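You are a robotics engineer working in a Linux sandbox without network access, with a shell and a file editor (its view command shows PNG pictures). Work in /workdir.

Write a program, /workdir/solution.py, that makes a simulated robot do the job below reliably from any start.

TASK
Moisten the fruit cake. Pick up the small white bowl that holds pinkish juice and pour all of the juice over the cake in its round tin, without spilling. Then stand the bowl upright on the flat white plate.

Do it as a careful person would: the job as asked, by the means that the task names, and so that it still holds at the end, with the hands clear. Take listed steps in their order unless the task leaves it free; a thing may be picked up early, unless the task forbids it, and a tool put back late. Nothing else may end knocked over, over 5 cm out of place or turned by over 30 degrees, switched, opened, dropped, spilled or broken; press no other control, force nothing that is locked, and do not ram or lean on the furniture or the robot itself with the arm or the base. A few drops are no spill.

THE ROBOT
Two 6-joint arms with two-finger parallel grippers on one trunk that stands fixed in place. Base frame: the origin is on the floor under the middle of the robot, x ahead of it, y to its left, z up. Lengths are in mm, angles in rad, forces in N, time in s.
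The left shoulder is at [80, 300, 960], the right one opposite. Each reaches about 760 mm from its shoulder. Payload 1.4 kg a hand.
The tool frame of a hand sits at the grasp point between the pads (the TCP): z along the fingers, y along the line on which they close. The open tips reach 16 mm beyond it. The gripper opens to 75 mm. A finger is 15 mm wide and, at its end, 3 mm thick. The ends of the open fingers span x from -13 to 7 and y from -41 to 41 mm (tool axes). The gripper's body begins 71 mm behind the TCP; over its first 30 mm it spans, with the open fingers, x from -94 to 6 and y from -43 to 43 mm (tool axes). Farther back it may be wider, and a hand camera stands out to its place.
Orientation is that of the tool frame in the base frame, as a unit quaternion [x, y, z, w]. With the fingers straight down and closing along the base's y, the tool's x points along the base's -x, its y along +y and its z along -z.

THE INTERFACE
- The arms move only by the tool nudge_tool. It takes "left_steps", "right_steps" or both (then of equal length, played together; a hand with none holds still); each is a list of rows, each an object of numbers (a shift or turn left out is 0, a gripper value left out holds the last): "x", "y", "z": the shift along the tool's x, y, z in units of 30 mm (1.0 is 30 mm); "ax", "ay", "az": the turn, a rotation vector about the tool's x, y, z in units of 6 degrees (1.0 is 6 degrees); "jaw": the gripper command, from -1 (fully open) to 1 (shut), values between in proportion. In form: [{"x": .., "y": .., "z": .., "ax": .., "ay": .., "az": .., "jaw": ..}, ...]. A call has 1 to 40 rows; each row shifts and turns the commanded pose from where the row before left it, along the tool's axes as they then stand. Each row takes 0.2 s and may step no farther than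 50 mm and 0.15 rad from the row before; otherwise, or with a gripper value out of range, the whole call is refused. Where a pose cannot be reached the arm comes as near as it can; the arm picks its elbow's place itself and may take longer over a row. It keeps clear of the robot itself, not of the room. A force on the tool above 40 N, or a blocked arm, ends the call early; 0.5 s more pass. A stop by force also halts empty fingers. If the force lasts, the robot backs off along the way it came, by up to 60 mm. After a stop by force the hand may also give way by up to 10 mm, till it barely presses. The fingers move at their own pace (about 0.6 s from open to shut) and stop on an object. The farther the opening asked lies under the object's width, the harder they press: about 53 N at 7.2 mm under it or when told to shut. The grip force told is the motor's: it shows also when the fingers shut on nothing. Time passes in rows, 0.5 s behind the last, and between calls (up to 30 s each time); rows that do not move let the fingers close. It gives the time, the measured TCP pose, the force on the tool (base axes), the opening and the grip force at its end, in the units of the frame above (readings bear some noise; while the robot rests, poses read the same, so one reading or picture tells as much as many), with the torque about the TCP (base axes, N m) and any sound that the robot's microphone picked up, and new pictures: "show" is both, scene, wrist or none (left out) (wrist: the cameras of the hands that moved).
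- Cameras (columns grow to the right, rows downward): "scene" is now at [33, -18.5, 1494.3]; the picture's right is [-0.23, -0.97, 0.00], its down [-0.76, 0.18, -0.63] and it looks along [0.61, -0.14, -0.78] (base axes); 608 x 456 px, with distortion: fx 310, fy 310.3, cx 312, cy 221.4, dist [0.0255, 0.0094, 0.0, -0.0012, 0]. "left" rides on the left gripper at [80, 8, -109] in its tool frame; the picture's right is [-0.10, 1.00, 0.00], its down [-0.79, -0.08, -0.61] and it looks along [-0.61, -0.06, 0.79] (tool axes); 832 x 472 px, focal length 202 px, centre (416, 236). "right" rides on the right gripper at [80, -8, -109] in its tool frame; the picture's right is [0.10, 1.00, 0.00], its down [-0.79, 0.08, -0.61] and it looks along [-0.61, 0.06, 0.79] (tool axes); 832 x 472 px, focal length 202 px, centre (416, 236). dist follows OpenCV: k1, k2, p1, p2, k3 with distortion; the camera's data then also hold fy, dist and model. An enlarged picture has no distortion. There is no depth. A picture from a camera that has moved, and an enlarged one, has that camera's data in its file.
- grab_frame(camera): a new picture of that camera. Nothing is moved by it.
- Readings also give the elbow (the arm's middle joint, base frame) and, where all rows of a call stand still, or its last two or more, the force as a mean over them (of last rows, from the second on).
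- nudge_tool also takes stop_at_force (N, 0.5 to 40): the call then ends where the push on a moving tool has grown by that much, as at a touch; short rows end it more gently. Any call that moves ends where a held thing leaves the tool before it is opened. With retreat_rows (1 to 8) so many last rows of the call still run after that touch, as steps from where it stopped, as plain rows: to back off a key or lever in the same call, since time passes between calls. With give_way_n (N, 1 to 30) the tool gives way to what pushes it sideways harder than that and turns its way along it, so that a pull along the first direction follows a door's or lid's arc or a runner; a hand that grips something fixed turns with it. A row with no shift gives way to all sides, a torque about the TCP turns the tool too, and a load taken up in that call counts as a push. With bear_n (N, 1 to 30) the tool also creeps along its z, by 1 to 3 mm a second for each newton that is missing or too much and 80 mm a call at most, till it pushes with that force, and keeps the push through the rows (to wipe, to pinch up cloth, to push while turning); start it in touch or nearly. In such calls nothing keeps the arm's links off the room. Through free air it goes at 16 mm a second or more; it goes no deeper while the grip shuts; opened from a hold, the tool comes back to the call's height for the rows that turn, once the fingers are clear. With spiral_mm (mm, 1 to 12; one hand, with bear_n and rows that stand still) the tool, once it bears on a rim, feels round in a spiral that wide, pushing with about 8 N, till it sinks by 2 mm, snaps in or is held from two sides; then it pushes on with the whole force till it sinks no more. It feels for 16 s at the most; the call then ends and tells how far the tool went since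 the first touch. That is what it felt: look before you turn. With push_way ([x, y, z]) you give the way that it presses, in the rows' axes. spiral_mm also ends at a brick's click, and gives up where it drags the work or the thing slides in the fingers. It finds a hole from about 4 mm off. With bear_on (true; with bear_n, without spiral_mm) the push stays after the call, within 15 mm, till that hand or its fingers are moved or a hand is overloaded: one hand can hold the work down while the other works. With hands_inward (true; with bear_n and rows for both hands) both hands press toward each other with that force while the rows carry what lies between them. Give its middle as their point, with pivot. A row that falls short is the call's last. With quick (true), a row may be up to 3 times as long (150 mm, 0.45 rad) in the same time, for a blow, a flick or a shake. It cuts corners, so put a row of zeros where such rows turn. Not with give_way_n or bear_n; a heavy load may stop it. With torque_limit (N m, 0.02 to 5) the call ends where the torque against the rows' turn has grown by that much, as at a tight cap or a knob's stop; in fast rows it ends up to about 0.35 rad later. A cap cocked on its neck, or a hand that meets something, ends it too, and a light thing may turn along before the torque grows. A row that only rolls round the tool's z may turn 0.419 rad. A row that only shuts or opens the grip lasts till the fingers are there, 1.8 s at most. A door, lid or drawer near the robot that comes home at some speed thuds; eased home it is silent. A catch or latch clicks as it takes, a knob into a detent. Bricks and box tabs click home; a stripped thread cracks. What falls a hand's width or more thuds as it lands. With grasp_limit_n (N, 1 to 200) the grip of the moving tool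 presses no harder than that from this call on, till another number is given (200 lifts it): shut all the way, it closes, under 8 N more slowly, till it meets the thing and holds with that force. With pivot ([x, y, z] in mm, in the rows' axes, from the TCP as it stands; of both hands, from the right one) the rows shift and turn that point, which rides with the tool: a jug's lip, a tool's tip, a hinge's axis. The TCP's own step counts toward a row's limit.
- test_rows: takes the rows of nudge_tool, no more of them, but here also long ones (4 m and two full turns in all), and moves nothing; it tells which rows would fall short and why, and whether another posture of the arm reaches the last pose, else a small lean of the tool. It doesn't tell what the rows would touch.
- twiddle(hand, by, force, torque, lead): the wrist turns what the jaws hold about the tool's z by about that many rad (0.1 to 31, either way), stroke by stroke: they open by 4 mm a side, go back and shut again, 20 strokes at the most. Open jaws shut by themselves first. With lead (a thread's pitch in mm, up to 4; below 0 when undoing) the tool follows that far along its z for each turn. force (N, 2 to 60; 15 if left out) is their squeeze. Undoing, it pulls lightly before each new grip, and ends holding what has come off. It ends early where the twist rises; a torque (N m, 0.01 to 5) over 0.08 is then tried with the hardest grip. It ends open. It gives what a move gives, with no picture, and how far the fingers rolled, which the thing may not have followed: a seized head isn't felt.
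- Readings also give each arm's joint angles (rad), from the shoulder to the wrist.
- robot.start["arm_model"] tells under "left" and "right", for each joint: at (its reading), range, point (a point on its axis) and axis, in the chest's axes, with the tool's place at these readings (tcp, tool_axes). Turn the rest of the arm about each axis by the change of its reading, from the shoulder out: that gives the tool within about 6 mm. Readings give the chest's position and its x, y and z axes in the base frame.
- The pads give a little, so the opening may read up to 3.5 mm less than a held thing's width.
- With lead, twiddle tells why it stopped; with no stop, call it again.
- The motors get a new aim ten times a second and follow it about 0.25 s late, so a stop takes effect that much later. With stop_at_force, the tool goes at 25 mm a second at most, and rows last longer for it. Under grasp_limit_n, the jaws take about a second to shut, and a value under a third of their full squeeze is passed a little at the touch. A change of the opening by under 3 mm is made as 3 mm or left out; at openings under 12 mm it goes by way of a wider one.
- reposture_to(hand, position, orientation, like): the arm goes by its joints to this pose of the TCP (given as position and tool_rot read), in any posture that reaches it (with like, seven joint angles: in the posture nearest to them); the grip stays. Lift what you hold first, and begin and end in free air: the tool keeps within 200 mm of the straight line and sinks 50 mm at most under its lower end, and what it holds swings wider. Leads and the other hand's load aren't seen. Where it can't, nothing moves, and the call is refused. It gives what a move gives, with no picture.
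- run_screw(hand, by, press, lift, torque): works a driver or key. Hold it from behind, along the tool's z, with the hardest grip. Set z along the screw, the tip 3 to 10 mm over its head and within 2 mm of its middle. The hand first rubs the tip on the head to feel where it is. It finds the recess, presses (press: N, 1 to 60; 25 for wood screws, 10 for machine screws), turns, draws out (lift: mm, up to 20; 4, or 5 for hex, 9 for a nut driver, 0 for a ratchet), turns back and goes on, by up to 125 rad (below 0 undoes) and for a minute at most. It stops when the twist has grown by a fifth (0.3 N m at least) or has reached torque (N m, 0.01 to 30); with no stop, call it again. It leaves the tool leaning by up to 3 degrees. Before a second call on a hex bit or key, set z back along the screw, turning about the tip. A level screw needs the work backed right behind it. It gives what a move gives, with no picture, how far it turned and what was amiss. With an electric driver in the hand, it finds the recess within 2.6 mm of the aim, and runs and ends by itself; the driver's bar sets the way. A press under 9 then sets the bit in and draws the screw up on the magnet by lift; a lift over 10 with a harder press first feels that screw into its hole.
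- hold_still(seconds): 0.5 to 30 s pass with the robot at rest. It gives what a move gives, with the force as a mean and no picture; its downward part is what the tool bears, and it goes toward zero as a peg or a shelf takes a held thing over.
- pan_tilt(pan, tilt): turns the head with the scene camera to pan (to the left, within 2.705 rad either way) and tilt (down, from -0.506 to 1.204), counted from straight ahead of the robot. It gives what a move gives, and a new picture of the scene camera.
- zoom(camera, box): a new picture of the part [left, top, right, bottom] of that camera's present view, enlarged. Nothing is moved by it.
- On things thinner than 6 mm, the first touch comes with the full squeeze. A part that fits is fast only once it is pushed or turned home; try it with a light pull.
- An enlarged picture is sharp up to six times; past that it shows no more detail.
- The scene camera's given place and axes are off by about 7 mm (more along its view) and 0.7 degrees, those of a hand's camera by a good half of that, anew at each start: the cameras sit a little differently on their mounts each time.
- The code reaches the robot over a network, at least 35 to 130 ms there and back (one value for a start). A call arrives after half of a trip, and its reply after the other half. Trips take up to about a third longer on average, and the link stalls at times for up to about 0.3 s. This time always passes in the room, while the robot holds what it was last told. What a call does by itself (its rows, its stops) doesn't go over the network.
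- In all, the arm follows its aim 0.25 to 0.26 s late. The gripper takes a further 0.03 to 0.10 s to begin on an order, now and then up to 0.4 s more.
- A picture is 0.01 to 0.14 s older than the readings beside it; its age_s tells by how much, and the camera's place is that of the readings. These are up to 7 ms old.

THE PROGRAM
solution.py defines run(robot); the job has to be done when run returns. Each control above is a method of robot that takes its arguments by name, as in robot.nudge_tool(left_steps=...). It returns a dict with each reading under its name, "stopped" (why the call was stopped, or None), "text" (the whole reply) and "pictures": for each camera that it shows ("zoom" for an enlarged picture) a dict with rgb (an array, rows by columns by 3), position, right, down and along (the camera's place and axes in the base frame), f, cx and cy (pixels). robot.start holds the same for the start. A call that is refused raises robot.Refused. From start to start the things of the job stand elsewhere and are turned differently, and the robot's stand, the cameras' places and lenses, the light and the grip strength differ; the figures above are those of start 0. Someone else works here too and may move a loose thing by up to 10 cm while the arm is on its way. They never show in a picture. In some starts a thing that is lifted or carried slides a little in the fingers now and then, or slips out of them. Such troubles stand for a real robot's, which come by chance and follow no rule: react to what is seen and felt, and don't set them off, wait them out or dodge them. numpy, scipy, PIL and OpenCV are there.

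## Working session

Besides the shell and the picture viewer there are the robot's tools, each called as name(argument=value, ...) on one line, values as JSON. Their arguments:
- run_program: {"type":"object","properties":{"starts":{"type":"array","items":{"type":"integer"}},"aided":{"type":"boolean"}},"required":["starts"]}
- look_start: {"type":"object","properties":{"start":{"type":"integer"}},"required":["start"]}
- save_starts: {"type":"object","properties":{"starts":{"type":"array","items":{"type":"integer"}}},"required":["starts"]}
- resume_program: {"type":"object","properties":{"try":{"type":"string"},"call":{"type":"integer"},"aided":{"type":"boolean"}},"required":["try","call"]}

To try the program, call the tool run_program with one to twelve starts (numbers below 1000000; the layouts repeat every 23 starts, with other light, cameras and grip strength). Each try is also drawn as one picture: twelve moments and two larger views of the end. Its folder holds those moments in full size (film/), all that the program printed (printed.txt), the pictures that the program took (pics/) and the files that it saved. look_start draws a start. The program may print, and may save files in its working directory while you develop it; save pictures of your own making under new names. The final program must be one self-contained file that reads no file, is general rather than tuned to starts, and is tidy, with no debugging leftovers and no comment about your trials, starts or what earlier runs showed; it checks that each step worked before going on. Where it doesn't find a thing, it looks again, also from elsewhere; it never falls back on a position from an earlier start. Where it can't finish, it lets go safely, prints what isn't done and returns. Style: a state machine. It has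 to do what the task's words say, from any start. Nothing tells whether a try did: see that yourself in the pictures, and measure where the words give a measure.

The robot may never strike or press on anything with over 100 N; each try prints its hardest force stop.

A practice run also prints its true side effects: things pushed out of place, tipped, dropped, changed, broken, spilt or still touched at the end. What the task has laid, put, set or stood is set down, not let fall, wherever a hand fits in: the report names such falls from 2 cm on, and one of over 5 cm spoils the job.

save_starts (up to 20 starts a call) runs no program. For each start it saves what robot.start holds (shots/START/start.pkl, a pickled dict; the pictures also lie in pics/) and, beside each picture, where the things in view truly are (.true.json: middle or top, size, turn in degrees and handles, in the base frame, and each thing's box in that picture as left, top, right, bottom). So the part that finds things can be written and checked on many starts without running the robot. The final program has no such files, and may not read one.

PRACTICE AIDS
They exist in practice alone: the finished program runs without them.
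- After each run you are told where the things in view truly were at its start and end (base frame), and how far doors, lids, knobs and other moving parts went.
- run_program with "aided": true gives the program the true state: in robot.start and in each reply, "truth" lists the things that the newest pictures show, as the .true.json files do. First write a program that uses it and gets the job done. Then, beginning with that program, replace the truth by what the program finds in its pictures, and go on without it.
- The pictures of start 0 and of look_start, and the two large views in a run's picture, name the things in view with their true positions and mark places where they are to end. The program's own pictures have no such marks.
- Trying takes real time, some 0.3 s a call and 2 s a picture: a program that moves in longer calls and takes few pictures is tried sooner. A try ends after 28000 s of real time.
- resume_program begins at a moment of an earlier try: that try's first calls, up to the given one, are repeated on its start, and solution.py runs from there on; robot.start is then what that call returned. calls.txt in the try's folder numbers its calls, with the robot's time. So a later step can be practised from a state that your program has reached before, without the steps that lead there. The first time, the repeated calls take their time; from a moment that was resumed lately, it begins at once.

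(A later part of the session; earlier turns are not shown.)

```bash
cd /workdir && ls -la . src tmp runs && cat src/a_head.py src/b_geom.py
```

```text
.:
total 48
drwxr-xr-x  8 agent agent  4096 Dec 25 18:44 .
drwxr-xr-x 22 root  root   4096 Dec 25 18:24 ..
drwxr-xr-x  2 agent agent  4096 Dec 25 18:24 pics
drwxr-xr-x  6 agent agent  4096 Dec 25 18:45 runs
drwxr-xr-x 42 agent agent  4096 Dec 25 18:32 shots
-rw-r--r--  1 agent agent 15686 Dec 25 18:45 solution.py
drwxr-xr-x  2 agent agent  4096 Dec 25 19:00 src
drwxr-xr-x  3 agent agent  4096 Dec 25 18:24 start0
drwxr-xr-x  2 agent agent  4096 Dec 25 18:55 tmp

runs:
total 24
drwxr-xr-x 6 agent agent 4096 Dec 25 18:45 .
drwxr-xr-x 8 agent agent 4096 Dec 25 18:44 ..
drwxr-xr-x 4 agent agent 4096 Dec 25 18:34 003_start0
drwxr-xr-x 4 agent agent 4096 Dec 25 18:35 004_start0
drwxr-xr-x 4 agent agent 4096 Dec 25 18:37 005_start0
drwxr-xr-x 4 agent agent 4096 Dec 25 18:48 006_start0

src:
total 52
drwxr-xr-x 2 agent agent  4096 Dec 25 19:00 .
drwxr-xr-x 8 agent agent  4096 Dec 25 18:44 ..
-rw-r--r-- 1 agent agent  1685 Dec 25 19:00 a_head.py
-rw-r--r-- 1 agent agent  4427 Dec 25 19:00 b_geom.py
-rw-r--r-- 1 agent agent 12365 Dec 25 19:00 c_plan.py
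-rw-r--r-- 1 agent agent 14813 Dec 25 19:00 d_see.py

tmp:
total 19756
drwxr-xr-x 2 agent agent    4096 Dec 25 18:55 .
drwxr-xr-x 8 agent agent    4096 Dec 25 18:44 ..
-rw-r--r-- 1 agent agent     891 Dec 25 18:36 circ.py
-rw-r--r-- 1 agent agent    1271 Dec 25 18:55 common.py
-rw-r--r-- 1 agent agent    4710 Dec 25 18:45 exp1.py
-rw-r--r-- 1 agent agent     698 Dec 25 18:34 kin0.py
-rw-r--r-- 1 agent agent 2177338 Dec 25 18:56 o.png
-rw-r--r-- 1 agent agent    1587 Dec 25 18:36 prof.py
-rw-r--r-- 1 agent agent    1290 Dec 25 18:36 prof2.py
-rw-r--r-- 1 agent agent    2236 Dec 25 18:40 reach.py
-rw-r--r-- 1 agent agent     506 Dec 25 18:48 sheet.py
-rw-r--r-- 1 agent agent 4085361 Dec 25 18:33 sheet0.png
-rw-r--r-- 1 agent agent 4140829 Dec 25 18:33 sheet18.png
-rw-r--r-- 1 agent agent 4026617 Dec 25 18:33 sheet27.png
-rw-r--r-- 1 agent agent 1662372 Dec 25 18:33 sheet36.png
-rw-r--r-- 1 agent agent 4059168 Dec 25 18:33 sheet9.png
-rw-r--r-- 1 agent agent    1134 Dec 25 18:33 summ.py
-rw-r--r-- 1 agent agent    1145 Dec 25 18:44 t1.py
-rw-r--r-- 1 agent agent     765 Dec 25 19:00 t2.py
-rw-r--r-- 1 agent agent    1096 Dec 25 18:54 t3.py
-rw-r--r-- 1 agent agent     914 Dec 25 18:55 t4.py
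"""Pour the juice of the small bowl over the fruit cake, then stand the bowl on the plate.

The bowl is wider than the jaws, so it is pinched by its wall. A planner picks the hand, the
grip and the turn of the bowl from the arms' kinematics. Where no single grip serves from the
bowl over the cake to the plate, the bowl is stood on a bare spot of the counter and taken anew.
Lengths are in mm, angles in rad, poses are 4 x 4 matrices in the base frame.
"""
from dataclasses import dataclass
from itertools import product

import cv2
import numpy as np
from scipy.optimize import least_squares
from scipy.spatial import cKDTree
from scipy.spatial.transform import Rotation

rad = np.radians
UP = np.array([0.0, 0.0, 1.0])

# The things. A bowl's frame sits in the middle of its rim, with the grip on its +x side.
COUNTER = 900.0
BOWL_RADIUS, BOWL_HEIGHT, BOWL_WALL, BOWL_FLARE = 52.0, 47.5, 3.2, rad(20)
BOWL_OUTLINE = ((54.0, 0.0), (49.5, -11.0), (44.0, -23.0), (35.0, -35.0), (23.0, -47.5))
RIM_BEAD = 1.6
TIN_RADIUS, TIN_TOP, CAKE_TOP = 121.0, COUNTER + 75.0, COUNTER + 52.0
PLATE_RADIUS, PLATE_TOP, PLATE_WELL = 99.5, COUNTER + 20.0, COUNTER + 6.0

# The arms. Joint angles are counted alike for both arms, as for the right one.
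SIDE = {"left": 1.0, "right": -1.0}
SHOULDER = {hand: np.array([60.0, 300.0 * side, 960.0]) for hand, side in SIDE.items()}
SHOULDER_OFFSET, UPPER_ARM, FOREARM, FOREARM_BEND, WRIST = 20.0, 264.0, 252.24, 0.2402, 74.0
WRIST_TO_TCP = np.array([44.0, 0.0, 166.3])
JOINT_LOW = np.array([-2.5, -1.535, 0.035, -1.535, -1.535, -2.059])
JOINT_HIGH = np.array([2.5, 2.059, 3.054, 1.535, 1.535, 2.059])
FULL_OPENING = 75.0
FINGER_TIP = np.array([6.0, 0.0, 9.5])


# ---------------------------------------------------------------- poses and kinematics

def unit(vector):
    return vector / np.linalg.norm(vector, axis=-1, keepdims=True)


def turn(axis, angle):
    """Rotation matrices about an axis, for an angle or an array of angles."""
    vectors = np.asarray(angle, float)[..., None] * np.asarray(axis, float)
    matrices = Rotation.from_rotvec(vectors.reshape(-1, 3)).as_matrix()
    return matrices.reshape(vectors.shape[:-1] + (3, 3))


def pose(position, rotation=np.eye(3)):
    position, rotation = np.asarray(position, float), np.asarray(rotation, float)
    result = np.zeros(np.broadcast_shapes(position.shape[:-1], rotation.shape[:-2]) + (4, 4))
    result[..., :3, :3], result[..., :3, 3], result[..., 3, 3] = rotation, position, 1.0
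    return result


def shifted(poses, shift):
    return pose(poses[..., :3, 3] + shift, poses[..., :3, :3])


def carried(poses, points):
    """Points (n, 3) that ride on the poses, in the poses' parent frame."""
    return points @ np.swapaxes(poses[..., :3, :3], -1, -2) + poses[..., None, :3, 3]


def righting(normal):
    """The smallest rotation that turns a direction upright."""
    axis = np.cross(normal, UP)
    size = np.linalg.norm(axis)
    return turn(axis / size, np.arctan2(size, normal[2])) if size > 1e-9 else np.eye(3)


def tilt_of(normal):
    return np.arccos(np.clip(normal[2], -1.0, 1.0))


def wrapped(angle):
    return (angle + np.pi) % (2 * np.pi) - np.pi


def circle(radius, count):
    angles = np.arange(count) * 2 * np.pi / count
    return radius * np.c_[np.cos(angles), np.sin(angles), np.zeros(count)]


def disc(radius, step):
    """A level grid of points within a radius of the origin."""
    ticks = np.arange(-(radius // step), radius // step + 1) * step
    points = np.stack(np.meshgrid(ticks, ticks, [0.0]), -1).reshape(-1, 3)
    return points[np.linalg.norm(points, axis=1) <= radius]


def bearing(hand, point):
    offset = np.asarray(point)[..., :2] - SHOULDER[hand][:2]
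    return np.arctan2(offset[..., 1], offset[..., 0])


def joints_for(hand, tools):
    """Joint angles for tool poses, and how far the arm could stretch beyond each."""
    wrist = tools[..., :3, 3] - tools[..., :3, :3] @ WRIST_TO_TCP - SHOULDER[hand]
    swing = np.arctan2(wrist[..., 1], wrist[..., 0])
    cos, sin = np.cos(swing), np.sin(swing)

    def in_arm_plane(v):
        return cos * v[..., 0] + sin * v[..., 1], cos * v[..., 1] - sin * v[..., 0], v[..., 2]

    zx, zy, zz = in_arm_plane(tools[..., :3, 2])
    yx, yy, yz = in_arm_plane(tools[..., :3, 1])
    aside, pitch = np.arcsin(np.clip(zy, -1, 1)), np.arctan2(-zz, zx)
    ahead = np.hypot(wrist[..., 0], wrist[..., 1]) - SHOULDER_OFFSET - WRIST * np.cos(pitch)
    above = wrist[..., 2] + WRIST * np.sin(pitch)
    span = np.hypot(ahead, above)
    bend = np.arccos(np.clip((span**2 - UPPER_ARM**2 - FOREARM**2) / (2 * UPPER_ARM * FOREARM),
                             -1, 1))
    shoulder = np.arctan2(ahead, above) - np.arctan2(FOREARM * np.sin(bend),
                                                     UPPER_ARM + FOREARM * np.cos(bend))
    elbow = bend + FOREARM_BEND
    roll = np.arctan2(yx * np.sin(pitch) + yz * np.cos(pitch),
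                      (yz * np.sin(pitch) - yx * np.cos(pitch)) * zy + yy * np.cos(aside))
    joints = np.stack([swing, shoulder, elbow, pitch - shoulder - elbow + np.pi / 2, aside, roll], -1)
    return joints, UPPER_ARM + FOREARM - span


def arm_points(hand, joints):
    """The places of the elbow and of the first wrist joint."""
    swing, shoulder, elbow = np.moveaxis(joints[..., :3], -1, 0)
    ahead = np.stack([np.cos(swing), np.sin(swing), np.zeros_like(swing)], -1)

    def link(length, angle):
        return length * (np.sin(angle)[..., None] * ahead + np.cos(angle)[..., None] * UP)

    middle = SHOULDER[hand] + SHOULDER_OFFSET * ahead + link(UPPER_ARM, shoulder)
    return middle, middle + link(FOREARM, shoulder + elbow - FOREARM_BEND)


def tool_for(hand, joints):
    """Tool poses for joint angles."""
    swing, shoulder, elbow, flex, aside, roll = np.moveaxis(joints, -1, 0)
    wrist = turn(UP, swing) @ turn([0, 1, 0], shoulder + elbow + flex - np.pi / 2)
    rotation = wrist @ turn(UP, aside) @ turn([1, 0, 0], roll) @ turn([0, 1, 0], np.pi / 2)
    return pose(arm_points(hand, joints)[1] + WRIST * wrist[..., 0] + rotation @ WRIST_TO_TCP,
                rotation)
```

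```bash
cd /workdir && cat src/c_plan.py
```

```text
# ---------------------------------------------------------------- planning

GRIP_OPENING = 44.0
GRIP_LEANS = rad([30, 40, 46, 50, 54, 57, 60])
GRIP_SKEWS = rad([0, 14, 28, 40])
TIP_DEPTH = 19.0
POUR_TILT = rad(100)
CARRY_HEIGHT = TIN_TOP + BOWL_HEIGHT + 25.0
YAWS = rad(np.arange(0.0, 360.0, 5.0))
BARRED = 100.0
RELAY_COST = 4.0


@dataclass
class Layout:
    """Where the things stand: the middles of their rims, and points of other things."""
    bowl: np.ndarray
    tin: np.ndarray
    plate: np.ndarray
    clutter: np.ndarray

    def solids(self):
        """The tin, the plate and the counter as upright cylinders (middle, radius, top)."""
        return [(self.tin, TIN_RADIUS, TIN_TOP), (self.plate, PLATE_RADIUS, PLATE_TOP),
                (self.plate, np.inf, COUNTER)]


@dataclass
class Plan:
    hand: str
    grip: np.ndarray
    skew: float
    yaw: float
    pours: bool
    cost: float


def wall_grip(lean, inner_finger):
    """The tool in the bowl's frame: pads flat on the wall, leaning along it, camera below."""
    down_wall = np.array([-np.sin(BOWL_FLARE), 0.0, -np.cos(BOWL_FLARE)])
    y = inner_finger * np.array([-np.cos(BOWL_FLARE), 0.0, np.sin(BOWL_FLARE)])
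    z = np.cos(lean) * down_wall - np.sin(lean) * np.cross(y, down_wall)
    depth = TIP_DEPTH - FINGER_TIP[2] * np.cos(lean) - FINGER_TIP[0] * np.sin(lean)
    return pose(np.array([BOWL_RADIUS, 0.0, 0.0]) + depth * down_wall, np.c_[np.cross(y, z), y, z])


def skewed(grip, skew):
    """The grip turned toward the bowl's middle. It reaches farther; shutting draws the bowl in."""
    return pose(grip[:3, 3], turn(UP, skew * np.sign(grip[1, 2])) @ grip[:3, :3])


def hand_balls(hand, opening):
    """Balls (x, y, z, radius) in the tool's frame that stand for the hand, its camera first."""
    side, half = SIDE[hand], opening / 2
    balls = [(87, 9 * side, -118, 16), (45, 5 * side, -120, 8), (-44, 0, -115, 36),
             (-44, 0, -166, 42)]
    for y in (-1, 1):
        balls += [(0, y * (half + 2), 4, 2), (0, y * (half + 5), -25, 6),
                  (-2, y * (half + 12), -62, 10), (-86, y * (half + 12), -62, 10),
                  (-8, y * 38, -84, 15), (-80, y * 38, -84, 15)]
    return np.array(balls, float)


BOWL_BALLS = np.array([(r * np.cos(a), r * np.sin(a), z, 0.0) for r, z in BOWL_OUTLINE
                       for a in rad(np.arange(0, 360, 30))])


def gap(poses, balls, solids):
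    """For each pose, the least distance of the balls that ride on it from the solids."""
    points = carried(poses, balls[:, :3])
    least = np.inf
    for middle, radius, top in solids:
        beside = np.hypot(points[..., 0] - middle[0], points[..., 1] - middle[1]) - radius
        above = points[..., 2] - top
        least = np.minimum(least, np.hypot(np.maximum(beside, 0), np.maximum(above, 0))
                           + np.minimum(np.maximum(beside, above), 0))
    return (least - balls[:, 3]).min(-1)


def clutter_distance(points, layout):
    """How far points lie, seen from above, from the nearest other thing."""
    if not len(layout.clutter):
        return np.full(points.shape[:-1], np.inf)
    return cKDTree(layout.clutter).query(points[..., :2])[0]


def shortfall(value, least, ample):
    """A cost that is 0 from `ample` on, 1 at `least` and over BARRED below that."""
    return np.maximum((ample - value) / (ample - least), 0) ** 2 + BARRED * (value < least)


def arm_cost(hand, tools):
    joints, spare = joints_for(hand, tools)
    margin = np.minimum(joints - JOINT_LOW, JOINT_HIGH - joints) - [0, 0, 0, 0, 0.25, 0]
    return 3 * shortfall(spare, 3.0, 30.0) + shortfall(margin.min(-1), 0.08, 0.35)


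def hand_cost(hand, tools, layout, opening, least=5.0):
    clear = gap(tools, hand_balls(hand, opening), layout.solids()[:2])
    low = gap(tools, hand_balls(hand, opening), layout.solids()[2:])
    return (arm_cost(hand, tools) + 2 * shortfall(clear, least, least + 15.0)
            + 2 * shortfall(low, least, least + 20.0))


def standing_costs(hand, grip, rim, layout):
    """For each of YAWS, the cost of taking or leaving a bowl that stands with its rim there."""
    tools = pose(rim, turn(UP, YAWS)) @ grip
    camera = carried(tools, hand_balls(hand, 0.0)[:1, :3])[:, 0]
    grazes = (clutter_distance(camera, layout) < 35.0) & (camera[:, 2] < COUNTER + 42.0)
    askew = joints_for(hand, tools)[0][:, 4]
    return hand_cost(hand, tools, layout, GRIP_OPENING) + 4.0 * grazes + 0.5 * askew**2


def pour_bowls(point, lip, yaw, swing, tilts):
    """Bowl poses that tip over the rim at the angle `lip`, which stays low above `point`."""
    lip, yaw, swing, tilts = np.broadcast_arrays(lip, yaw, swing, tilts)
    rotation = (turn(UP, yaw + swing * tilts / POUR_TILT + lip) @ turn([0, 1, 0], tilts)
                @ turn(UP, -lip))
    spout = BOWL_RADIUS * np.stack([np.cos(lip), np.sin(lip), np.zeros_like(lip)], -1)
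    radii, heights = np.array(BOWL_OUTLINE).T
    lowest = (heights * np.cos(tilts[..., None]) - radii * np.sin(tilts[..., None])).min(-1)
    position = point - (rotation @ spout[..., None])[..., 0]
    position[..., 2] = CARRY_HEIGHT - BOWL_HEIGHT - lowest
    return pose(position, rotation)


def best_pour(hand, grip, layout):
    """The cheapest way to empty the bowl over the cake: (cost, arguments of pour_bowls)."""
    lip, yaw, swing = (a.ravel() for a in np.meshgrid(
        rad([120, 150, 180, 210, 240]), YAWS[::3], rad([-60, -30, 0, 30, 60])))
    tilts = np.linspace(0, POUR_TILT, 7)
    nearer = unit((SHOULDER[hand] - layout.tin) * [1, 1, 0])
    best = (np.inf, None)
    for offset in (0.0, 16.0, 32.0):
        if (offset / 25.0) ** 2 > best[0]:
            break
        point = layout.tin + offset * nearer
        tools = pour_bowls(point, lip[:, None], yaw[:, None], swing[:, None], tilts) @ grip
        costs = (hand_cost(hand, tools, layout, BOWL_WALL, least=20.0).max(-1)
                 + 0.3 * swing**2 + 0.5 * (lip - np.pi) ** 2 + (offset / 25.0) ** 2
                 + 0.2 * (joints_for(hand, tools)[0][..., 4] ** 2).max(-1))
        k = np.argmin(costs)
        if costs[k] < best[0]:
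            best = (costs[k], (point, lip[k], yaw[k], swing[k]))
    return best


def best_standing(hand, grip, rim, layout):
    """The cheapest way to stand the bowl with its rim there: (cost, pose of the bowl)."""
    costs = standing_costs(hand, grip, rim, layout)
    return costs.min(), pose(rim, turn(UP, YAWS[np.argmin(costs)]))


def best_on_plate(hand, grip, layout):
    """The cheapest way to stand the bowl on the plate: (cost, pose of the bowl)."""
    nearer = unit((SHOULDER[hand] - layout.plate) * [1, 1, 0])
    rim = np.r_[layout.plate[:2], PLATE_WELL + BOWL_HEIGHT]
    options = [(offset / 10.0, *best_standing(hand, grip, rim + offset * nearer, layout))
               for offset in (0.0, 6.0, 12.0)]
    return min(((extra + cost, bowl) for extra, cost, bowl in options), key=lambda o: o[0])


def relay_spot(layout):
    """A bare spot of the counter, between the things, that both hands reach well."""
    shares = np.array([(a, b, 1 - a - b) for a in np.linspace(0, 1, 31)
                       for b in np.linspace(0, 1 - a, 31)])
    spots = shares @ np.array([layout.bowl, layout.tin, layout.plate])
    spots[:, 2] = COUNTER + BOWL_HEIGHT

    def distance(point):
        return np.linalg.norm((spots - point)[:, :2], axis=1)

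    farthest = np.maximum(distance(SHOULDER["left"]), distance(SHOULDER["right"]))
    costs = (shortfall(distance(layout.tin) - TIN_RADIUS - BOWL_RADIUS, 25.0, 90.0)
             + shortfall(distance(layout.plate) - PLATE_RADIUS - BOWL_RADIUS, 15.0, 55.0)
             + shortfall(clutter_distance(spots, layout) - BOWL_RADIUS, 5.0, 40.0)
             + (np.maximum(farthest - 580.0, 0) / 70.0) ** 2)
    return spots[np.argmin(costs)] if costs.min() < BARRED else None


def best_plan(layout, poured, former=None):
    """Choose the hand and the grip, and whether that grip also pours. None if nothing serves."""
    spot = relay_spot(layout)
    picks = []
    for hand, finger, lean in product(SIDE, (1, -1), GRIP_LEANS):
        grip = wall_grip(lean, finger)
        costs = np.array([standing_costs(hand, skewed(grip, skew), layout.bowl, layout)
                          + 8.0 * skew for skew in GRIP_SKEWS])
        skew, yaw = np.unravel_index(np.argmin(costs), costs.shape)
        cost = costs.min() + (lean - rad(46)) ** 2
        if former and (hand != former.hand or grip[1, 2] * former.grip[1, 2] < 0):
            cost += 1.0
        picks.append(Plan(hand, grip, GRIP_SKEWS[skew], YAWS[yaw], False, cost))
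    best = Plan("", None, 0.0, 0.0, False, BARRED)
    for pick in sorted(picks, key=lambda plan: plan.cost):
        if pick.cost >= best.cost:
            break
        relay = BARRED
        if spot is not None:
            relay = RELAY_COST + best_standing(pick.hand, pick.grip, spot, layout)[0]
        finish = min(relay, best_on_plate(pick.hand, pick.grip, layout)[0])
        if not poured and pick.cost + finish < best.cost:
            finish += best_pour(pick.hand, pick.grip, layout)[0]
            pick.pours = finish < relay + 1.0
            finish = min(finish, relay + 1.0)
        pick.cost += finish
        best = min(best, pick, key=lambda plan: plan.cost)
    return best if best.grip is not None else None


def climb(hand, grip, bowl, layout, height):
    """Bowl poses from `bowl` up to a height, drawing in where the reach or the tin asks for it."""
    sideways = disc(9.0, 3.0)
    path = [bowl]
    while path[-1][2, 3] < height - 0.5:
        bowls = shifted(path[-1], sideways + UP * min(10.0, height - path[-1][2, 3]))
        costs = (hand_cost(hand, bowls @ grip, layout, BOWL_WALL) + 0.01 * (sideways**2).sum(1)
                 + shortfall(gap(bowls, BOWL_BALLS, layout.solids()[:1]), 4.0, 28.0))
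        path.append(bowls[np.argmin(costs)])


def sweep(hand, first, last):
    """Poses from one to another, going round the shoulder."""
    ends = np.array([first, last])
    offsets = ends[:, :3, 3] - SHOULDER[hand]
    angles, radii = bearing(hand, ends[:, :3, 3]), np.linalg.norm(offsets[:, :2], axis=1)
    local = turn(UP, -angles) @ ends[:, :3, :3]
    share = np.linspace(0, 1, 25)
    angle, radius, height = (np.interp(share, [0, 1], v) for v in (angles, radii, offsets[:, 2]))
    twist = Rotation.from_matrix(local[1] @ local[0].T).as_rotvec()
    return pose(SHOULDER[hand] + np.c_[radius * np.cos(angle), radius * np.sin(angle), height],
                turn(UP, angle) @ turn(twist, share) @ local[0])


def hidden_share(hand, tools, eye, points):
    """For each tool pose, the share of its points that the arm hides from an eye."""
    joints = joints_for(hand, tools)[0]
    elbow, wrist = arm_points(hand, joints)
    links = [elbow + share * (wrist - elbow) for share in np.linspace(0, 1, 7)]
    links.append(carried(tools, np.array([[-105.0, 0.0, -166.0]]))[:, 0])
    balls = hand_balls(hand, BOWL_WALL)
    middles = np.concatenate([np.stack(links, 1), carried(tools, balls[:, :3])], 1) - eye
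    radii = np.r_[np.full(len(links), 62.0), balls[:, 3] + 14.0]
    rays = unit(points - eye)
    off = np.linalg.norm(np.cross(middles[:, None], rays[:, :, None]), axis=-1)
    return (off < radii).any(-1).mean(-1)


def best_showing(hand, grip, bowl, layout, eye):
    """A pose near `bowl` in which the eye sees the bowl's bottom past the arm, or None."""
    options = []
    for shift, yaw in product(disc(90.0, 45.0), rad(np.arange(-75, 76, 15))):
        position = bowl[:3, 3] + shift + 12.0 * UP
        sight = unit(eye - position)
        tipped = turn(unit(np.cross(UP, sight)), max(tilt_of(sight) - rad(25), 0.0))
        options.append((pose(position, tipped @ turn(UP, yaw) @ bowl[:3, :3]),
                        (shift @ shift) / 150.0**2 + 0.2 * yaw**2))
    bowls, costs = (np.array(column) for column in zip(*options))
    bottom = np.r_[circle(30.0, 8) - 35.0 * UP, circle(52.0, 8)]
    costs = (costs + hand_cost(hand, bowls @ grip, layout, BOWL_WALL, least=20.0)
             + 6 * hidden_share(hand, bowls @ grip, eye, carried(bowls, bottom)))
    for k in np.argsort(costs)[:10]:
        way = sweep(hand, bowl, bowls[k]) @ grip
        if costs[k] < 5.0 and hand_cost(hand, way, layout, BOWL_WALL, least=15.0).max() < BARRED:
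            return bowls[k]
    return None
```

```bash
cd /workdir && cat src/d_see.py
```

```text
# ---------------------------------------------------------------- seeing

class View:
    """A white-balanced picture with its camera, whose told pose is moved by `correction`."""

    def __init__(self, picture, correction=np.eye(4)):
        rgb = np.asarray(picture["rgb"], np.float32)
        darkest, brightest = rgb.min(-1), rgb.max(-1)
        neutral = (darkest > 0.68 * brightest) & (darkest > 30) & (brightest < 250)
        cast = np.ones(3, np.float32)
        if neutral.mean() > 0.05:
            cast = np.median(rgb[neutral] / rgb[neutral].mean(-1, keepdims=True), axis=0)
        self.rgb = rgb / cast
        self.level = np.log(self.rgb.min(-1) + 25.0)
        self.size = np.array(rgb.shape[1::-1], float)
        self.position = carried(correction, np.array([picture["position"]], float))[0]
        self.axes = np.array([picture[k] for k in ("right", "down", "along")]) @ correction[:3, :3].T
        self.focal = np.array([picture["f"], picture.get("fy", picture["f"])], float)
        self.centre = np.array([picture["cx"], picture["cy"]], float)
        self.distortion = np.asarray(picture.get("dist", np.zeros(5)), float)

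    def project(self, points):
        local = (points - self.position) @ self.axes.T
        x, y = np.moveaxis(local[..., :2] / np.maximum(local[..., 2:], 1.0), -1, 0)
        k1, k2, p1, p2, k3 = self.distortion
        rr = np.minimum(x * x + y * y, 4.0)
        swell = 1 + rr * (k1 + rr * (k2 + rr * k3))
        bent = np.stack([x * swell + 2 * p1 * x * y + p2 * (rr + 2 * x * x),
                         y * swell + 2 * p2 * x * y + p1 * (rr + 2 * y * y)], -1)
        return bent * self.focal + self.centre

    def scale(self, points):
        """Pixels per mm at points."""
        return self.focal[0] / np.maximum((points - self.position) @ self.axes[2], 20.0)

    def shows(self, pixels):
        return np.all((pixels > 2) & (pixels < self.size - 3), -1)

    def colours(self, points):
        return sample(self.rgb, self.project(points))

    def smooth(self, blur):
        return cv2.GaussianBlur(self.level, (0, 0), blur)

    def slopes(self, blur):
        """The gradient of the picture's level, smoothed over so many pixels."""
        return np.dstack(np.gradient(self.smooth(blur))[::-1]) * np.float32(blur)

    def box(self, point, radius):
        """A box of the picture's shape that holds a ball round the point."""
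        half = np.minimum(radius * self.scale(point) * self.size / self.size[1], self.size / 2)
        middle = np.clip(self.project(point), half, self.size - half)
        return [int(round(v)) for v in np.r_[middle - half, middle + half]]

    def at_height(self, point, height):
        """The point on the same line of sight that lies at that height."""
        ray = point - self.position
        return self.position + ray * (height - self.position[2]) / ray[2]


def sample(image, pixels):
    """The image's values at pixels of any shape; 0 outside."""
    count = pixels[..., 0].size
    where = np.zeros((-(-count // 1024) * 1024, 2), np.float32)
    where[:count] = np.clip(pixels.reshape(-1, 2), -1e4, 1e4)
    values = cv2.remap(image, where.reshape(-1, 1024, 2), None, cv2.INTER_LINEAR)
    values = values.reshape((-1,) + image.shape[2:])[:count]
    return values.reshape(pixels.shape[:-1] + image.shape[2:])


def outward(loop):
    """Outward unit normals of closed, convex loops of pixels."""
    along = np.roll(loop, -1, -2) - np.roll(loop, 1, -2)
    normals = along[..., ::-1] * [1, -1] / (np.linalg.norm(along, axis=-1, keepdims=True) + 1e-9)
    side = np.sign(((loop - loop.mean(-2, keepdims=True)) * normals).sum((-1, -2)))
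    return normals * side[..., None, None]


def edge_match(slopes, pixels, normals):
    """From -1 to 1: how plainly the picture darkens along each normal."""
    slope = sample(slopes, pixels)
    size = np.linalg.norm(slope, axis=-1)
    agreement = -(slope * normals).sum(-1) / (size + 1e-6)
    return agreement**3 * size / (size + 0.03)


def ring_scores(view, middles, rim, blur):
    """How well a rim, bright within, matches the picture at each of these middles."""
    loops = view.project(middles[:, None] + rim)
    return edge_match(view.slopes(blur), loops, outward(loops)).mean(-1)


def peaks(points, scores, apart, count):
    """The best-scoring points that lie at least so far apart."""
    scores, found = scores.copy(), []
    while len(found) < count and scores.max() > -np.inf:
        found.append(points[np.argmax(scores)])
        scores[np.linalg.norm(points - found[-1], axis=1) < apart] = -np.inf
    return found


def fit_edges(view, outline, start, spread, reaches, either_way=False):
    """Fit parameters so that `outline(parameters)`, pixels and normals, lies on edges.

    The picture darkens along the normals, unless `either_way`. `spread` tells how far each
    parameter is expected from its start, `reaches` how far to look in each round. Gives the
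    parameters and the share of the outline that edges bear out.
    """
    values = start = np.array(start, float)
    for reach in reaches:
        pixels, normals = outline(values)
        steps = np.arange(-reach, reach + 0.25, 0.5)
        slope = sample(view.slopes(max(0.9, reach / 6.0)),
                       pixels[:, None] + steps[:, None] * normals[:, None])
        fall = -(slope * normals[:, None]).sum(-1)
        fall = np.abs(fall) if either_way else np.maximum(fall, 0)
        fall = fall**3 / ((slope**2).sum(-1) + 1e-9)
        best = np.argmax(fall * (1 - 0.7 * (steps / reach) ** 2), 1)
        strength = fall[np.arange(len(best)), best] * view.shows(pixels)
        weight = np.sqrt(strength / (strength + 0.03))
        found = pixels + steps[best, None] * normals

        def misfit(trial):
            across = ((outline(trial)[0] - found) * normals).sum(-1) / max(0.6, reach / 5.0)
            return np.r_[weight * np.sign(across) * np.sqrt(np.log1p(across**2)),
                         (trial - start) / spread]

        values = least_squares(misfit, values, x_scale=spread, max_nfev=25).x
    off = np.abs(((outline(values)[0] - found) * normals).sum(-1))
    return values, np.mean((off < 1.3) & (strength > 0.012))


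@dataclass
class Ring:
    middle: np.ndarray
    normal: np.ndarray
    support: float


def fit_ring(view, middle, radius, spread, reach, normal=UP):
    """Fit a rounded rim near a first guess; `spread` is the guess's error in place and tilt."""
    rim = circle(radius, 120) @ righting(normal)

    def tilted(values):
        return turn([values[3], values[4], 0.0], 1.0)

    def outline(values):
        points = values[:3] + rim @ tilted(values).T
        pixels = view.project(points)
        normals = outward(pixels)
        return pixels + normals * RIM_BEAD * view.scale(points)[:, None], normals

    reaches = [reach, reach, 0.6 * reach + 1, 0.3 * reach + 2, 3.0, 2.5]
    values, support = fit_edges(view, outline, np.r_[middle, 0, 0], np.repeat(spread, [3, 2]),
                                reaches)
    return Ring(values[:3], tilted(values) @ normal, support)


def seek_ring(view, middle, radius, search, rise, tilt, normal=UP):
    """Find a rim up to `search` beside and `rise` above or below where it is expected."""
    step = max(search / 12.0, 3.0)
    lifts = np.arange(-(rise // step), rise // step + 1) * step
    middles = (middle + disc(search, step)[:, None] + lifts[:, None] * UP).reshape(-1, 3)
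    blur = float(np.clip(0.5 * step * view.scale(middle), 1.5, 4.0))
    scores = ring_scores(view, middles, circle(radius + RIM_BEAD, 48) @ righting(normal), blur)
    rings = [fit_ring(view, guess, radius, (20.0, tilt), 3.0 * blur, normal)
             for guess in peaks(middles, scores, 3 * step, 3)]
    return max(rings, key=lambda ring: ring.support)


def juicy(colours, least):
    """Whether colours have the orange-pink hue of the juice and the cake, rather than red."""
    red, green, blue = np.moveaxis(colours, -1, 0)
    return (red - green > least * (red + 15.0)) & (green - blue > 0.09 * (red - blue))


def grey(colours):
    return colours.min(-1) > 0.8 * colours.max(-1)


def work_area(height, step):
    """A grid over the part of the counter that the hands can reach."""
    ahead, left = np.meshgrid(np.arange(260.0, 880.0, step), np.arange(-560.0, 560.0, step))
    return np.c_[ahead.ravel(), left.ravel(), np.full(ahead.size, height)]


def find_tin(view):
    """The tin: a thin, bright rim round the orange of the cake."""
    cake = juicy(cv2.GaussianBlur(view.rgb, (0, 0), 1.3), 0.17).astype(np.float32)
    ridge = np.tanh((view.smooth(0.7) - view.smooth(1.8)) / 0.06)

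    def share(image, middles, points):
        return sample(image, view.project(middles[:, None] + points)).mean(-1)

    crust = disc(104.0, 13.0) - (TIN_TOP - CAKE_TOP) * UP
    middles = work_area(TIN_TOP, 12.0)
    middles = middles[np.argmax(share(cake, middles, crust))] + disc(75.0, 2.5)
    filled, rim = share(cake, middles, crust), share(ridge, middles, circle(TIN_RADIUS - 2.0, 72))
    k = np.argmax(rim + 2 * filled - 2 * share(cake, middles, circle(TIN_RADIUS + 6.0, 36)))
    return middles[k] if filled[k] > 0.3 and rim[k] > 0.15 else None


def find_plate(view):
    """The plate: a round, evenly white disc of its size."""
    middles = work_area(PLATE_TOP, 6.0)
    scores = ring_scores(view, middles, circle(PLATE_RADIUS, 40), 1.6)
    best = (0.0, None)
    for guess in peaks(middles, scores, 60.0, 5):
        ring = fit_ring(view, guess, PLATE_RADIUS - RIM_BEAD, (8.0, 0.01), 4.0)
        within = view.colours(ring.middle + np.r_[circle(72.0, 36), circle(88.0, 36)])
        around = np.percentile(view.colours(ring.middle + circle(115.0, 36)).min(-1), 40)
        white = np.mean(grey(within) & (within.min(-1) > max(1.5 * around, 0.6 * whiteness(view))))
        if min(ring.support, white) > 0.5 and ring.support + white > best[0]:
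            best = (ring.support + white, view.at_height(ring.middle, PLATE_TOP))
    return best[1]


def whiteness(view):
    """How bright white things come out in this picture."""
    return np.percentile(view.rgb[::4, ::4].min(-1), 96)


def white_wall(view, ring):
    """The share of a bowl's far inner wall that is as white as china."""
    away = unit((ring.middle - view.position) * [1, 1, 0])
    wall = np.r_[circle(47.0, 36) - 7 * UP, circle(44.0, 36) - 15 * UP]
    colours = view.colours(ring.middle + wall[wall @ away > -10.0])
    return np.mean(grey(colours) & (colours.min(-1) > 0.5 * whiteness(view)))


def bowl_guesses(view, count):
    """Likely places of the bowl's rim: bright rings of its size, white within."""
    middles = work_area(COUNTER + BOWL_HEIGHT, 6.0)
    scores = ring_scores(view, middles, circle(BOWL_RADIUS + RIM_BEAD, 40), 1.5)
    rings = [fit_ring(view, guess, BOWL_RADIUS, (4.0, 0.01), 3.0)
             for guess in peaks(middles, scores, 40.0, 8)]
    rings.sort(key=lambda ring: -ring.support - white_wall(view, ring))
    return [ring.middle for ring in rings[:count]]


def juice_share(view, ring):
    """The share of the bowl's opening through which juice shows."""
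    return np.mean(juicy(view.colours(ring.middle + disc(46.0, 1.5) @ righting(ring.normal)), 0.1))


def find_clutter(view, bowl, tin, plate):
    """Points of the counter that other things cover: they are coloured or white, not dark stone."""
    points = work_area(COUNTER + 5.0, 6.0)
    colours = sample(cv2.GaussianBlur(view.rgb, (0, 0), 1.0), view.project(points))
    covered = (np.ptp(colours, axis=-1) > 0.25 * colours.max(-1) + 8.0)
    for middle, radius in ((bowl, BOWL_RADIUS), (tin, TIN_RADIUS), (plate, PLATE_RADIUS)):
        seen_at = view.at_height(middle, COUNTER + 5.0)
        covered &= np.linalg.norm(points - seen_at, axis=1) > 1.15 * radius
    return points[covered, :2]


def mount_error(view, tool, opening):
    """How the hand's camera sits off its told place (tool axes), from its dark fingertips."""
    tips = FINGER_TIP + np.array([[0, -opening / 2, 0], [0, opening / 2, 0]])
    expected = view.project(carried(tool, tips))
    reach = int(13.0 * view.scale(tool[:3, 3]))
    seen = []
    for column, row in np.round(expected).astype(int):
        patch = view.smooth(1.0)[row - reach:row + 2 * reach, column - reach:column + reach]
        dark, bright = np.percentile(patch, 4), np.percentile(patch, 70)
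        count, labels = cv2.connectedComponents(np.uint8(patch < (dark + 1.5 * bright) / 2.5))
        finger = np.bincount(labels[-1], minlength=2)[1:].argmax() + 1
        rows, columns = np.nonzero(labels == finger)
        if bright - dark < 0.4 or len(rows) == 0 or rows.min() == 0:
            return None
        seen.append((column - reach + columns[rows <= rows.min() + 2].mean(),
                     row - reach + rows.min()))

    def misfit(error):
        return np.r_[(view.project(carried(tool, tips - error)) - seen).ravel()
                     / (0.6 * view.scale(tool[:3, 3])), error / 3.0]

    fit = least_squares(misfit, np.zeros(3))
    return fit.x if fit.cost < 15.0 else None


def bowl_silhouette(view, bowl):
    """Evenly spaced points (bowl's frame) of the bowl's outline in this view."""
    points = np.concatenate([circle(r, 48) + z * UP for r, z in BOWL_OUTLINE])
    pixels = view.project(carried(bowl, points))
    hull = cv2.convexHull(pixels.astype(np.float32), returnPoints=False)[:, 0]
    hull = np.r_[hull, hull[0]]
    way = np.r_[0, np.cumsum(np.linalg.norm(np.diff(pixels[hull], axis=0), axis=1))]
    marks = np.linspace(0, way[-1], 100, endpoint=False)
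    return np.stack([np.interp(marks, way, column) for column in points[hull].T], -1)


def fit_held_bowl(view, tool, grip):
    """The grip as it truly is, from the held bowl's outline: (tool in bowl's frame, support)."""
    def bowl_at(values):
        return tool @ pose(values[:3], turn(values[3:], 1.0)) @ np.linalg.inv(grip)

    def outline_for(points):
        def outline(values):
            pixels = view.project(carried(bowl_at(values), points))
            return pixels, outward(pixels)
        return outline

    slopes = view.slopes(2.0)
    slides = [np.array([x, 0, z, 0, twist, 0.0]) for twist, x, z in product(
        rad(np.arange(-28, 29, 3.5)), np.arange(-9, 10, 3), np.arange(-9, 10, 3))]
    scores = [np.abs(edge_match(slopes, *outline_for(bowl_silhouette(view, bowl_at(v)))(v))).mean()
              - 0.002 * np.linalg.norm(v[:3]) - 0.1 * abs(v[4]) for v in slides]
    values = slides[int(np.argmax(scores))]
    for reaches in ([7.0, 5.0], [4.0, 3.0], [2.5]):
        values, support = fit_edges(view, outline_for(bowl_silhouette(view, bowl_at(values))), values,
                                    np.array([2.0, 1.5, 2.0, 0.04, 0.06, 0.04]), reaches, True)
    return np.linalg.inv(bowl_at(values)) @ tool, support
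```

```bash
cd /workdir && cat tmp/common.py tmp/exp1.py tmp/t2.py tmp/sheet.py
```

```text
import json,time,pickle,sys,glob,os
exec(''.join(open(f'/workdir/src/{n}.py').read() for n in('a_head','b_geom','c_plan','d_see')))
np.set_printoptions(precision=1,suppress=True,linewidth=200)
def load(path):
    p=json.load(open(path.replace('.png','.json')));p['rgb']=cv2.imread(path)[...,::-1].copy();return p
def truth(i): return {t['name']:np.array(t.get('centre',t.get('top'))) for t in json.load(open(f'/workdir/shots/{i}/pics/000_scene.true.json'))['things']}
def start(i): return pickle.load(open(f'/workdir/shots/{i}/start.pkl','rb'))
def draw(v,pts,box=None,k=3,gamma=.7,col=((0,255,0),(255,0,0),(0,255,255),(255,0,255))):
    x0,y0,x1,y1=box or (0,0,*map(int,v.size))
    im=cv2.resize((255*(np.clip(v.rgb,0,255)/255)**gamma)[y0:y1,x0:x1].astype(np.uint8),None,fx=k,fy=k,interpolation=cv2.INTER_CUBIC)
    for P,c in zip(pts,col):
        for p in P: cv2.circle(im,(int(round((p[0]-x0+.5)*k-.5)),int(round((p[1]-y0+.5)*k-.5))),1,c,-1)
    return im
def save(ims,cols,name='/workdir/tmp/o.png'):
    h=max(i.shape[0] for i in ims);w=max(i.shape[1] for i in ims);o=np.zeros((h*((len(ims)+cols-1)//cols),w*cols,3),np.uint8)
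    for k,i in enumerate(ims): o[h*(k//cols):h*(k//cols)+i.shape[0],w*(k%cols):w*(k%cols)+i.shape[1]]=i
    cv2.imwrite(name,o[...,::-1])

import json
np.set_printoptions(precision=1,suppress=True,linewidth=200)
def between(a,b,n):
    w=Rotation.from_matrix(a[:3,:3].T@b[:3,:3]).as_rotvec(); s=np.arange(1,n+1)/n; s=s*s*(3-2*s)*.5+.5*s
    return pose(a[:3,3]+s[:,None]*(b[:3,3]-a[:3,3]),a[:3,:3]@turn(w,s))
class Arm:
    def __init__(s,robot,hand):
        s.robot=robot;s.hand=hand;s.take(robot.start);s.cmd=s.tool.copy()
    def take(s,r):
        s.r=r;s.tool=pose(r[s.hand+'_position'],Rotation.from_quat(r[s.hand+'_tool_rot']).as_matrix())
    def follow(s,tools,opening=None,tag='',**kw):
        rows=[];last=s.cmd
        for t in tools:
            d=np.linalg.inv(last)@t; last=t
            v=np.r_[d[:3,3]/30,Rotation.from_matrix(d[:3,:3]).as_rotvec()/rad(6)]
            rows.append(dict(zip(('x','y','z','ax','ay','az'),map(float,v))))
        if opening is not None: rows[0]['jaw']=1-2*opening/75
        for i in range(0,len(rows),40):
            r=s.robot.nudge_tool(**{s.hand+'_steps':rows[i:i+40]},**kw); s.take(r)
        s.cmd=last
        e=Rotation.from_matrix(s.tool[:3,:3]@last[:3,:3].T).as_rotvec()
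        h=s.hand
        print(tag,'t',r['time'],'pos',s.tool[:3,3],'err',s.tool[:3,3]-last[:3,3],np.degrees(e),'w',r[h+'_gripper_width'],r[h+'_gripper_force'],'F',r[h+'_ft_force'],r.get(h+'_mean force'),r['stopped'],[ (k,v) for k,v in r.items() if k not in s.robot.start and 'joints allow' not in k and 'mean force' not in k])
        for t in r.get('truth',[]):
            if t['name']=='small bowl': print('     bowl',t['centre'],t['tilt'],t['foot_top_z'],t['size'])
        if r['stopped'] or any('reach' in k for k in r): s.cmd=s.tool.copy()
        return r
    def line(s,t,step=15,turnstep=.08,**kw):
        n=int(max(np.linalg.norm(t[:3,3]-s.cmd[:3,3])/step,Rotation.from_matrix(s.cmd[:3,:3].T@t[:3,:3]).magnitude()/turnstep))+1
        return s.follow(between(s.cmd,t,n),**kw)
    def joint(s,t,**kw):
        a=joints_for(s.hand,s.cmd)[0];b=joints_for(s.hand,t)[0]
        n=int(max(np.abs(b-a).sum()/.12,np.linalg.norm(t[:3,3]-s.cmd[:3,3])/25))+1
        return s.follow(tool_for(s.hand,a+(b-a)*(np.arange(1,n+1)/n)[:,None]),**kw)
def zoom_at(robot,c,p,r):
    v=np.array([c['right'],c['down'],c['along']])@(p-c['position']);u=c['f']*v[:2]/v[2]+[c['cx'],c['cy']];h=c['f']*r/v[2]
    return robot.zoom(camera='scene',box=[float(x) for x in(u[0]-h*1.33,u[1]-h,u[0]+h*1.33,u[1]+h)])
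def run(robot):
    T={t['name']:np.array(t.get('centre',t.get('top'))) for t in robot.start['truth']}
    L=Layout(np.r_[T['small bowl'][:2],947.5],T['cake tin'],T['side plate'])
    hand='right';a=Arm(robot,hand)
    c=robot.pan_tilt(pan=-.1,tilt=.85)['pictures']['scene']
    g=wall_grip(rad(50),-1)
    cs=standing_costs(hand,g,L.bowl,L)+.01*wrapped(YAWS-bearing(hand,L.bowl)-rad(100))**2;yaw=YAWS[np.argmin(cs)]
    B=pose(L.bowl,turn(UP,yaw));G=B@g
    print(np.degrees(yaw),joints_for(hand,G))
    a.joint(shifted(G,[-40,-15,120]),tag='look',opening=42,show='both')
    a.follow([a.cmd]*3,tag='still')
    robot.zoom(camera=hand,box=[216,0,616,236])
    a.line(shifted(G,[-20,-8,50]),tag='look2',show='wrist')
    a.line(shifted(G,[0,0,0]),step=8,tag='at',show='wrist')
    a.line(shifted(a.cmd,G[:3,3]-a.tool[:3,3]),tag='fix')
    zoom_at(robot,c,L.bowl,100)
    a.follow([a.cmd]*6,opening=0,tag='shut',show='wrist',grasp_limit_n=60)
    zoom_at(robot,c,L.bowl,100)
    a.line(shifted(a.cmd,[0,0,30]),step=6,tag='lift',show='both')
    zoom_at(robot,c,L.bowl+[0,0,30],100)
    _,(pt,lip,y0,sw)=best_pour(hand,g,L)
    a.line(shifted(a.cmd,[0,0,70]),step=10,tag='lift2')
    a.line(pour_bowls(pt,lip,y0,sw,0.)@g,step=14,turnstep=.05,tag='carry',show='both')
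    zoom_at(robot,c,L.tin+[0,0,80],140)
    last=0
    for th in (30,45,55,65,75,90,102):
        ts=rad(np.linspace(last,th,int((th-last)/2.5)+1)[1:]);last=th
        a.follow(pour_bowls(pt,lip,y0,sw,ts)@g,tag=f'pour{th}',show='wrist' if th in(55,102) else 'none')
        zoom_at(robot,c,L.tin+[0,0,80],140)
    robot.hold_still(seconds=2)
    a.follow(pour_bowls(pt,lip,y0,sw,np.linspace(POUR_TILT,0,22))@g,tag='back',show='both')
    zoom_at(robot,c,L.tin+[0,0,80],140)
    P=pose(np.r_[L.plate[:2],PLATE_WELL+BOWL_HEIGHT],turn(UP,bearing(hand,L.plate)+rad(100)))@g
    a.line(shifted(P,[0,0,90]),step=20,tag='toplate')
    a.line(shifted(P,[0,0,25]),step=10,tag='above',show='both')
    zoom_at(robot,c,L.plate+[0,0,50],120)
    for i in range(9):
        a.line(shifted(a.cmd,[0,0,-4]),step=3,tag='down',show='scene' if i%2 else 'none')
    zoom_at(robot,c,L.plate+[0,0,50],120)
    a.follow([a.cmd]*4,opening=30,tag='open',show='both')
    a.line(shifted(a.cmd,-70*a.cmd[:3,2]+[0,0,30]),tag='away',show='both')
    zoom_at(robot,c,L.plate+[0,0,50],120)
exec(open('tmp/common.py').read())
for i in range(40):
    T=truth(i);v=View(start(i)['pictures']['scene'])
    t0=time.time()
    tin=find_tin(v);pl=find_plate(v);g=bowl_guesses(v,3)
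    f=lambda r,n:None if r is None else f"{(r-T[n])[:2]}"
    o=''
    if i<23:
        L=Layout(np.r_[T['small bowl'][:2],947.5],T['cake tin']*1.,T['side plate']*1.,None);L.clutter=find_clutter(v,g[0],L.tin,L.plate)
        t1=time.time();p=best_plan(L,False)
        o=(p.hand,round(np.degrees(np.arcsin(p.grip[1,2]))),round(np.degrees(p.skew)),round(np.degrees(p.yaw)),bool(p.pours),round(float(p.cost),2),relay_spot(L),round(time.time()-t1,1)) if p else None
    print(i,'tin',f(tin,'cake tin'),'plate',f(pl,'side plate'),'bowl',f(g[0],'small bowl'),round(time.time()-t0,1),o)
import sys
from PIL import Image, ImageDraw
cols=int(sys.argv[1]);w=int(sys.argv[2]);f=sys.argv[3:]
ims=[Image.open(n).convert('RGB') for n in f]
ims=[i.resize((w,int(i.height*w/i.width)),Image.LANCZOS) for i in ims];h=max(i.height for i in ims)
im=Image.new('RGB',(w*cols,h*((len(f)+cols-1)//cols)))
for k,(i,n) in enumerate(zip(ims,f)):
    ImageDraw.Draw(i).text((4,4),'/'.join(n.replace('/pics','').split('/')[-2:]),fill=(255,255,0)); im.paste(i,(w*(k%cols),h*(k//cols)))
im.save('/workdir/tmp/o.png')
```

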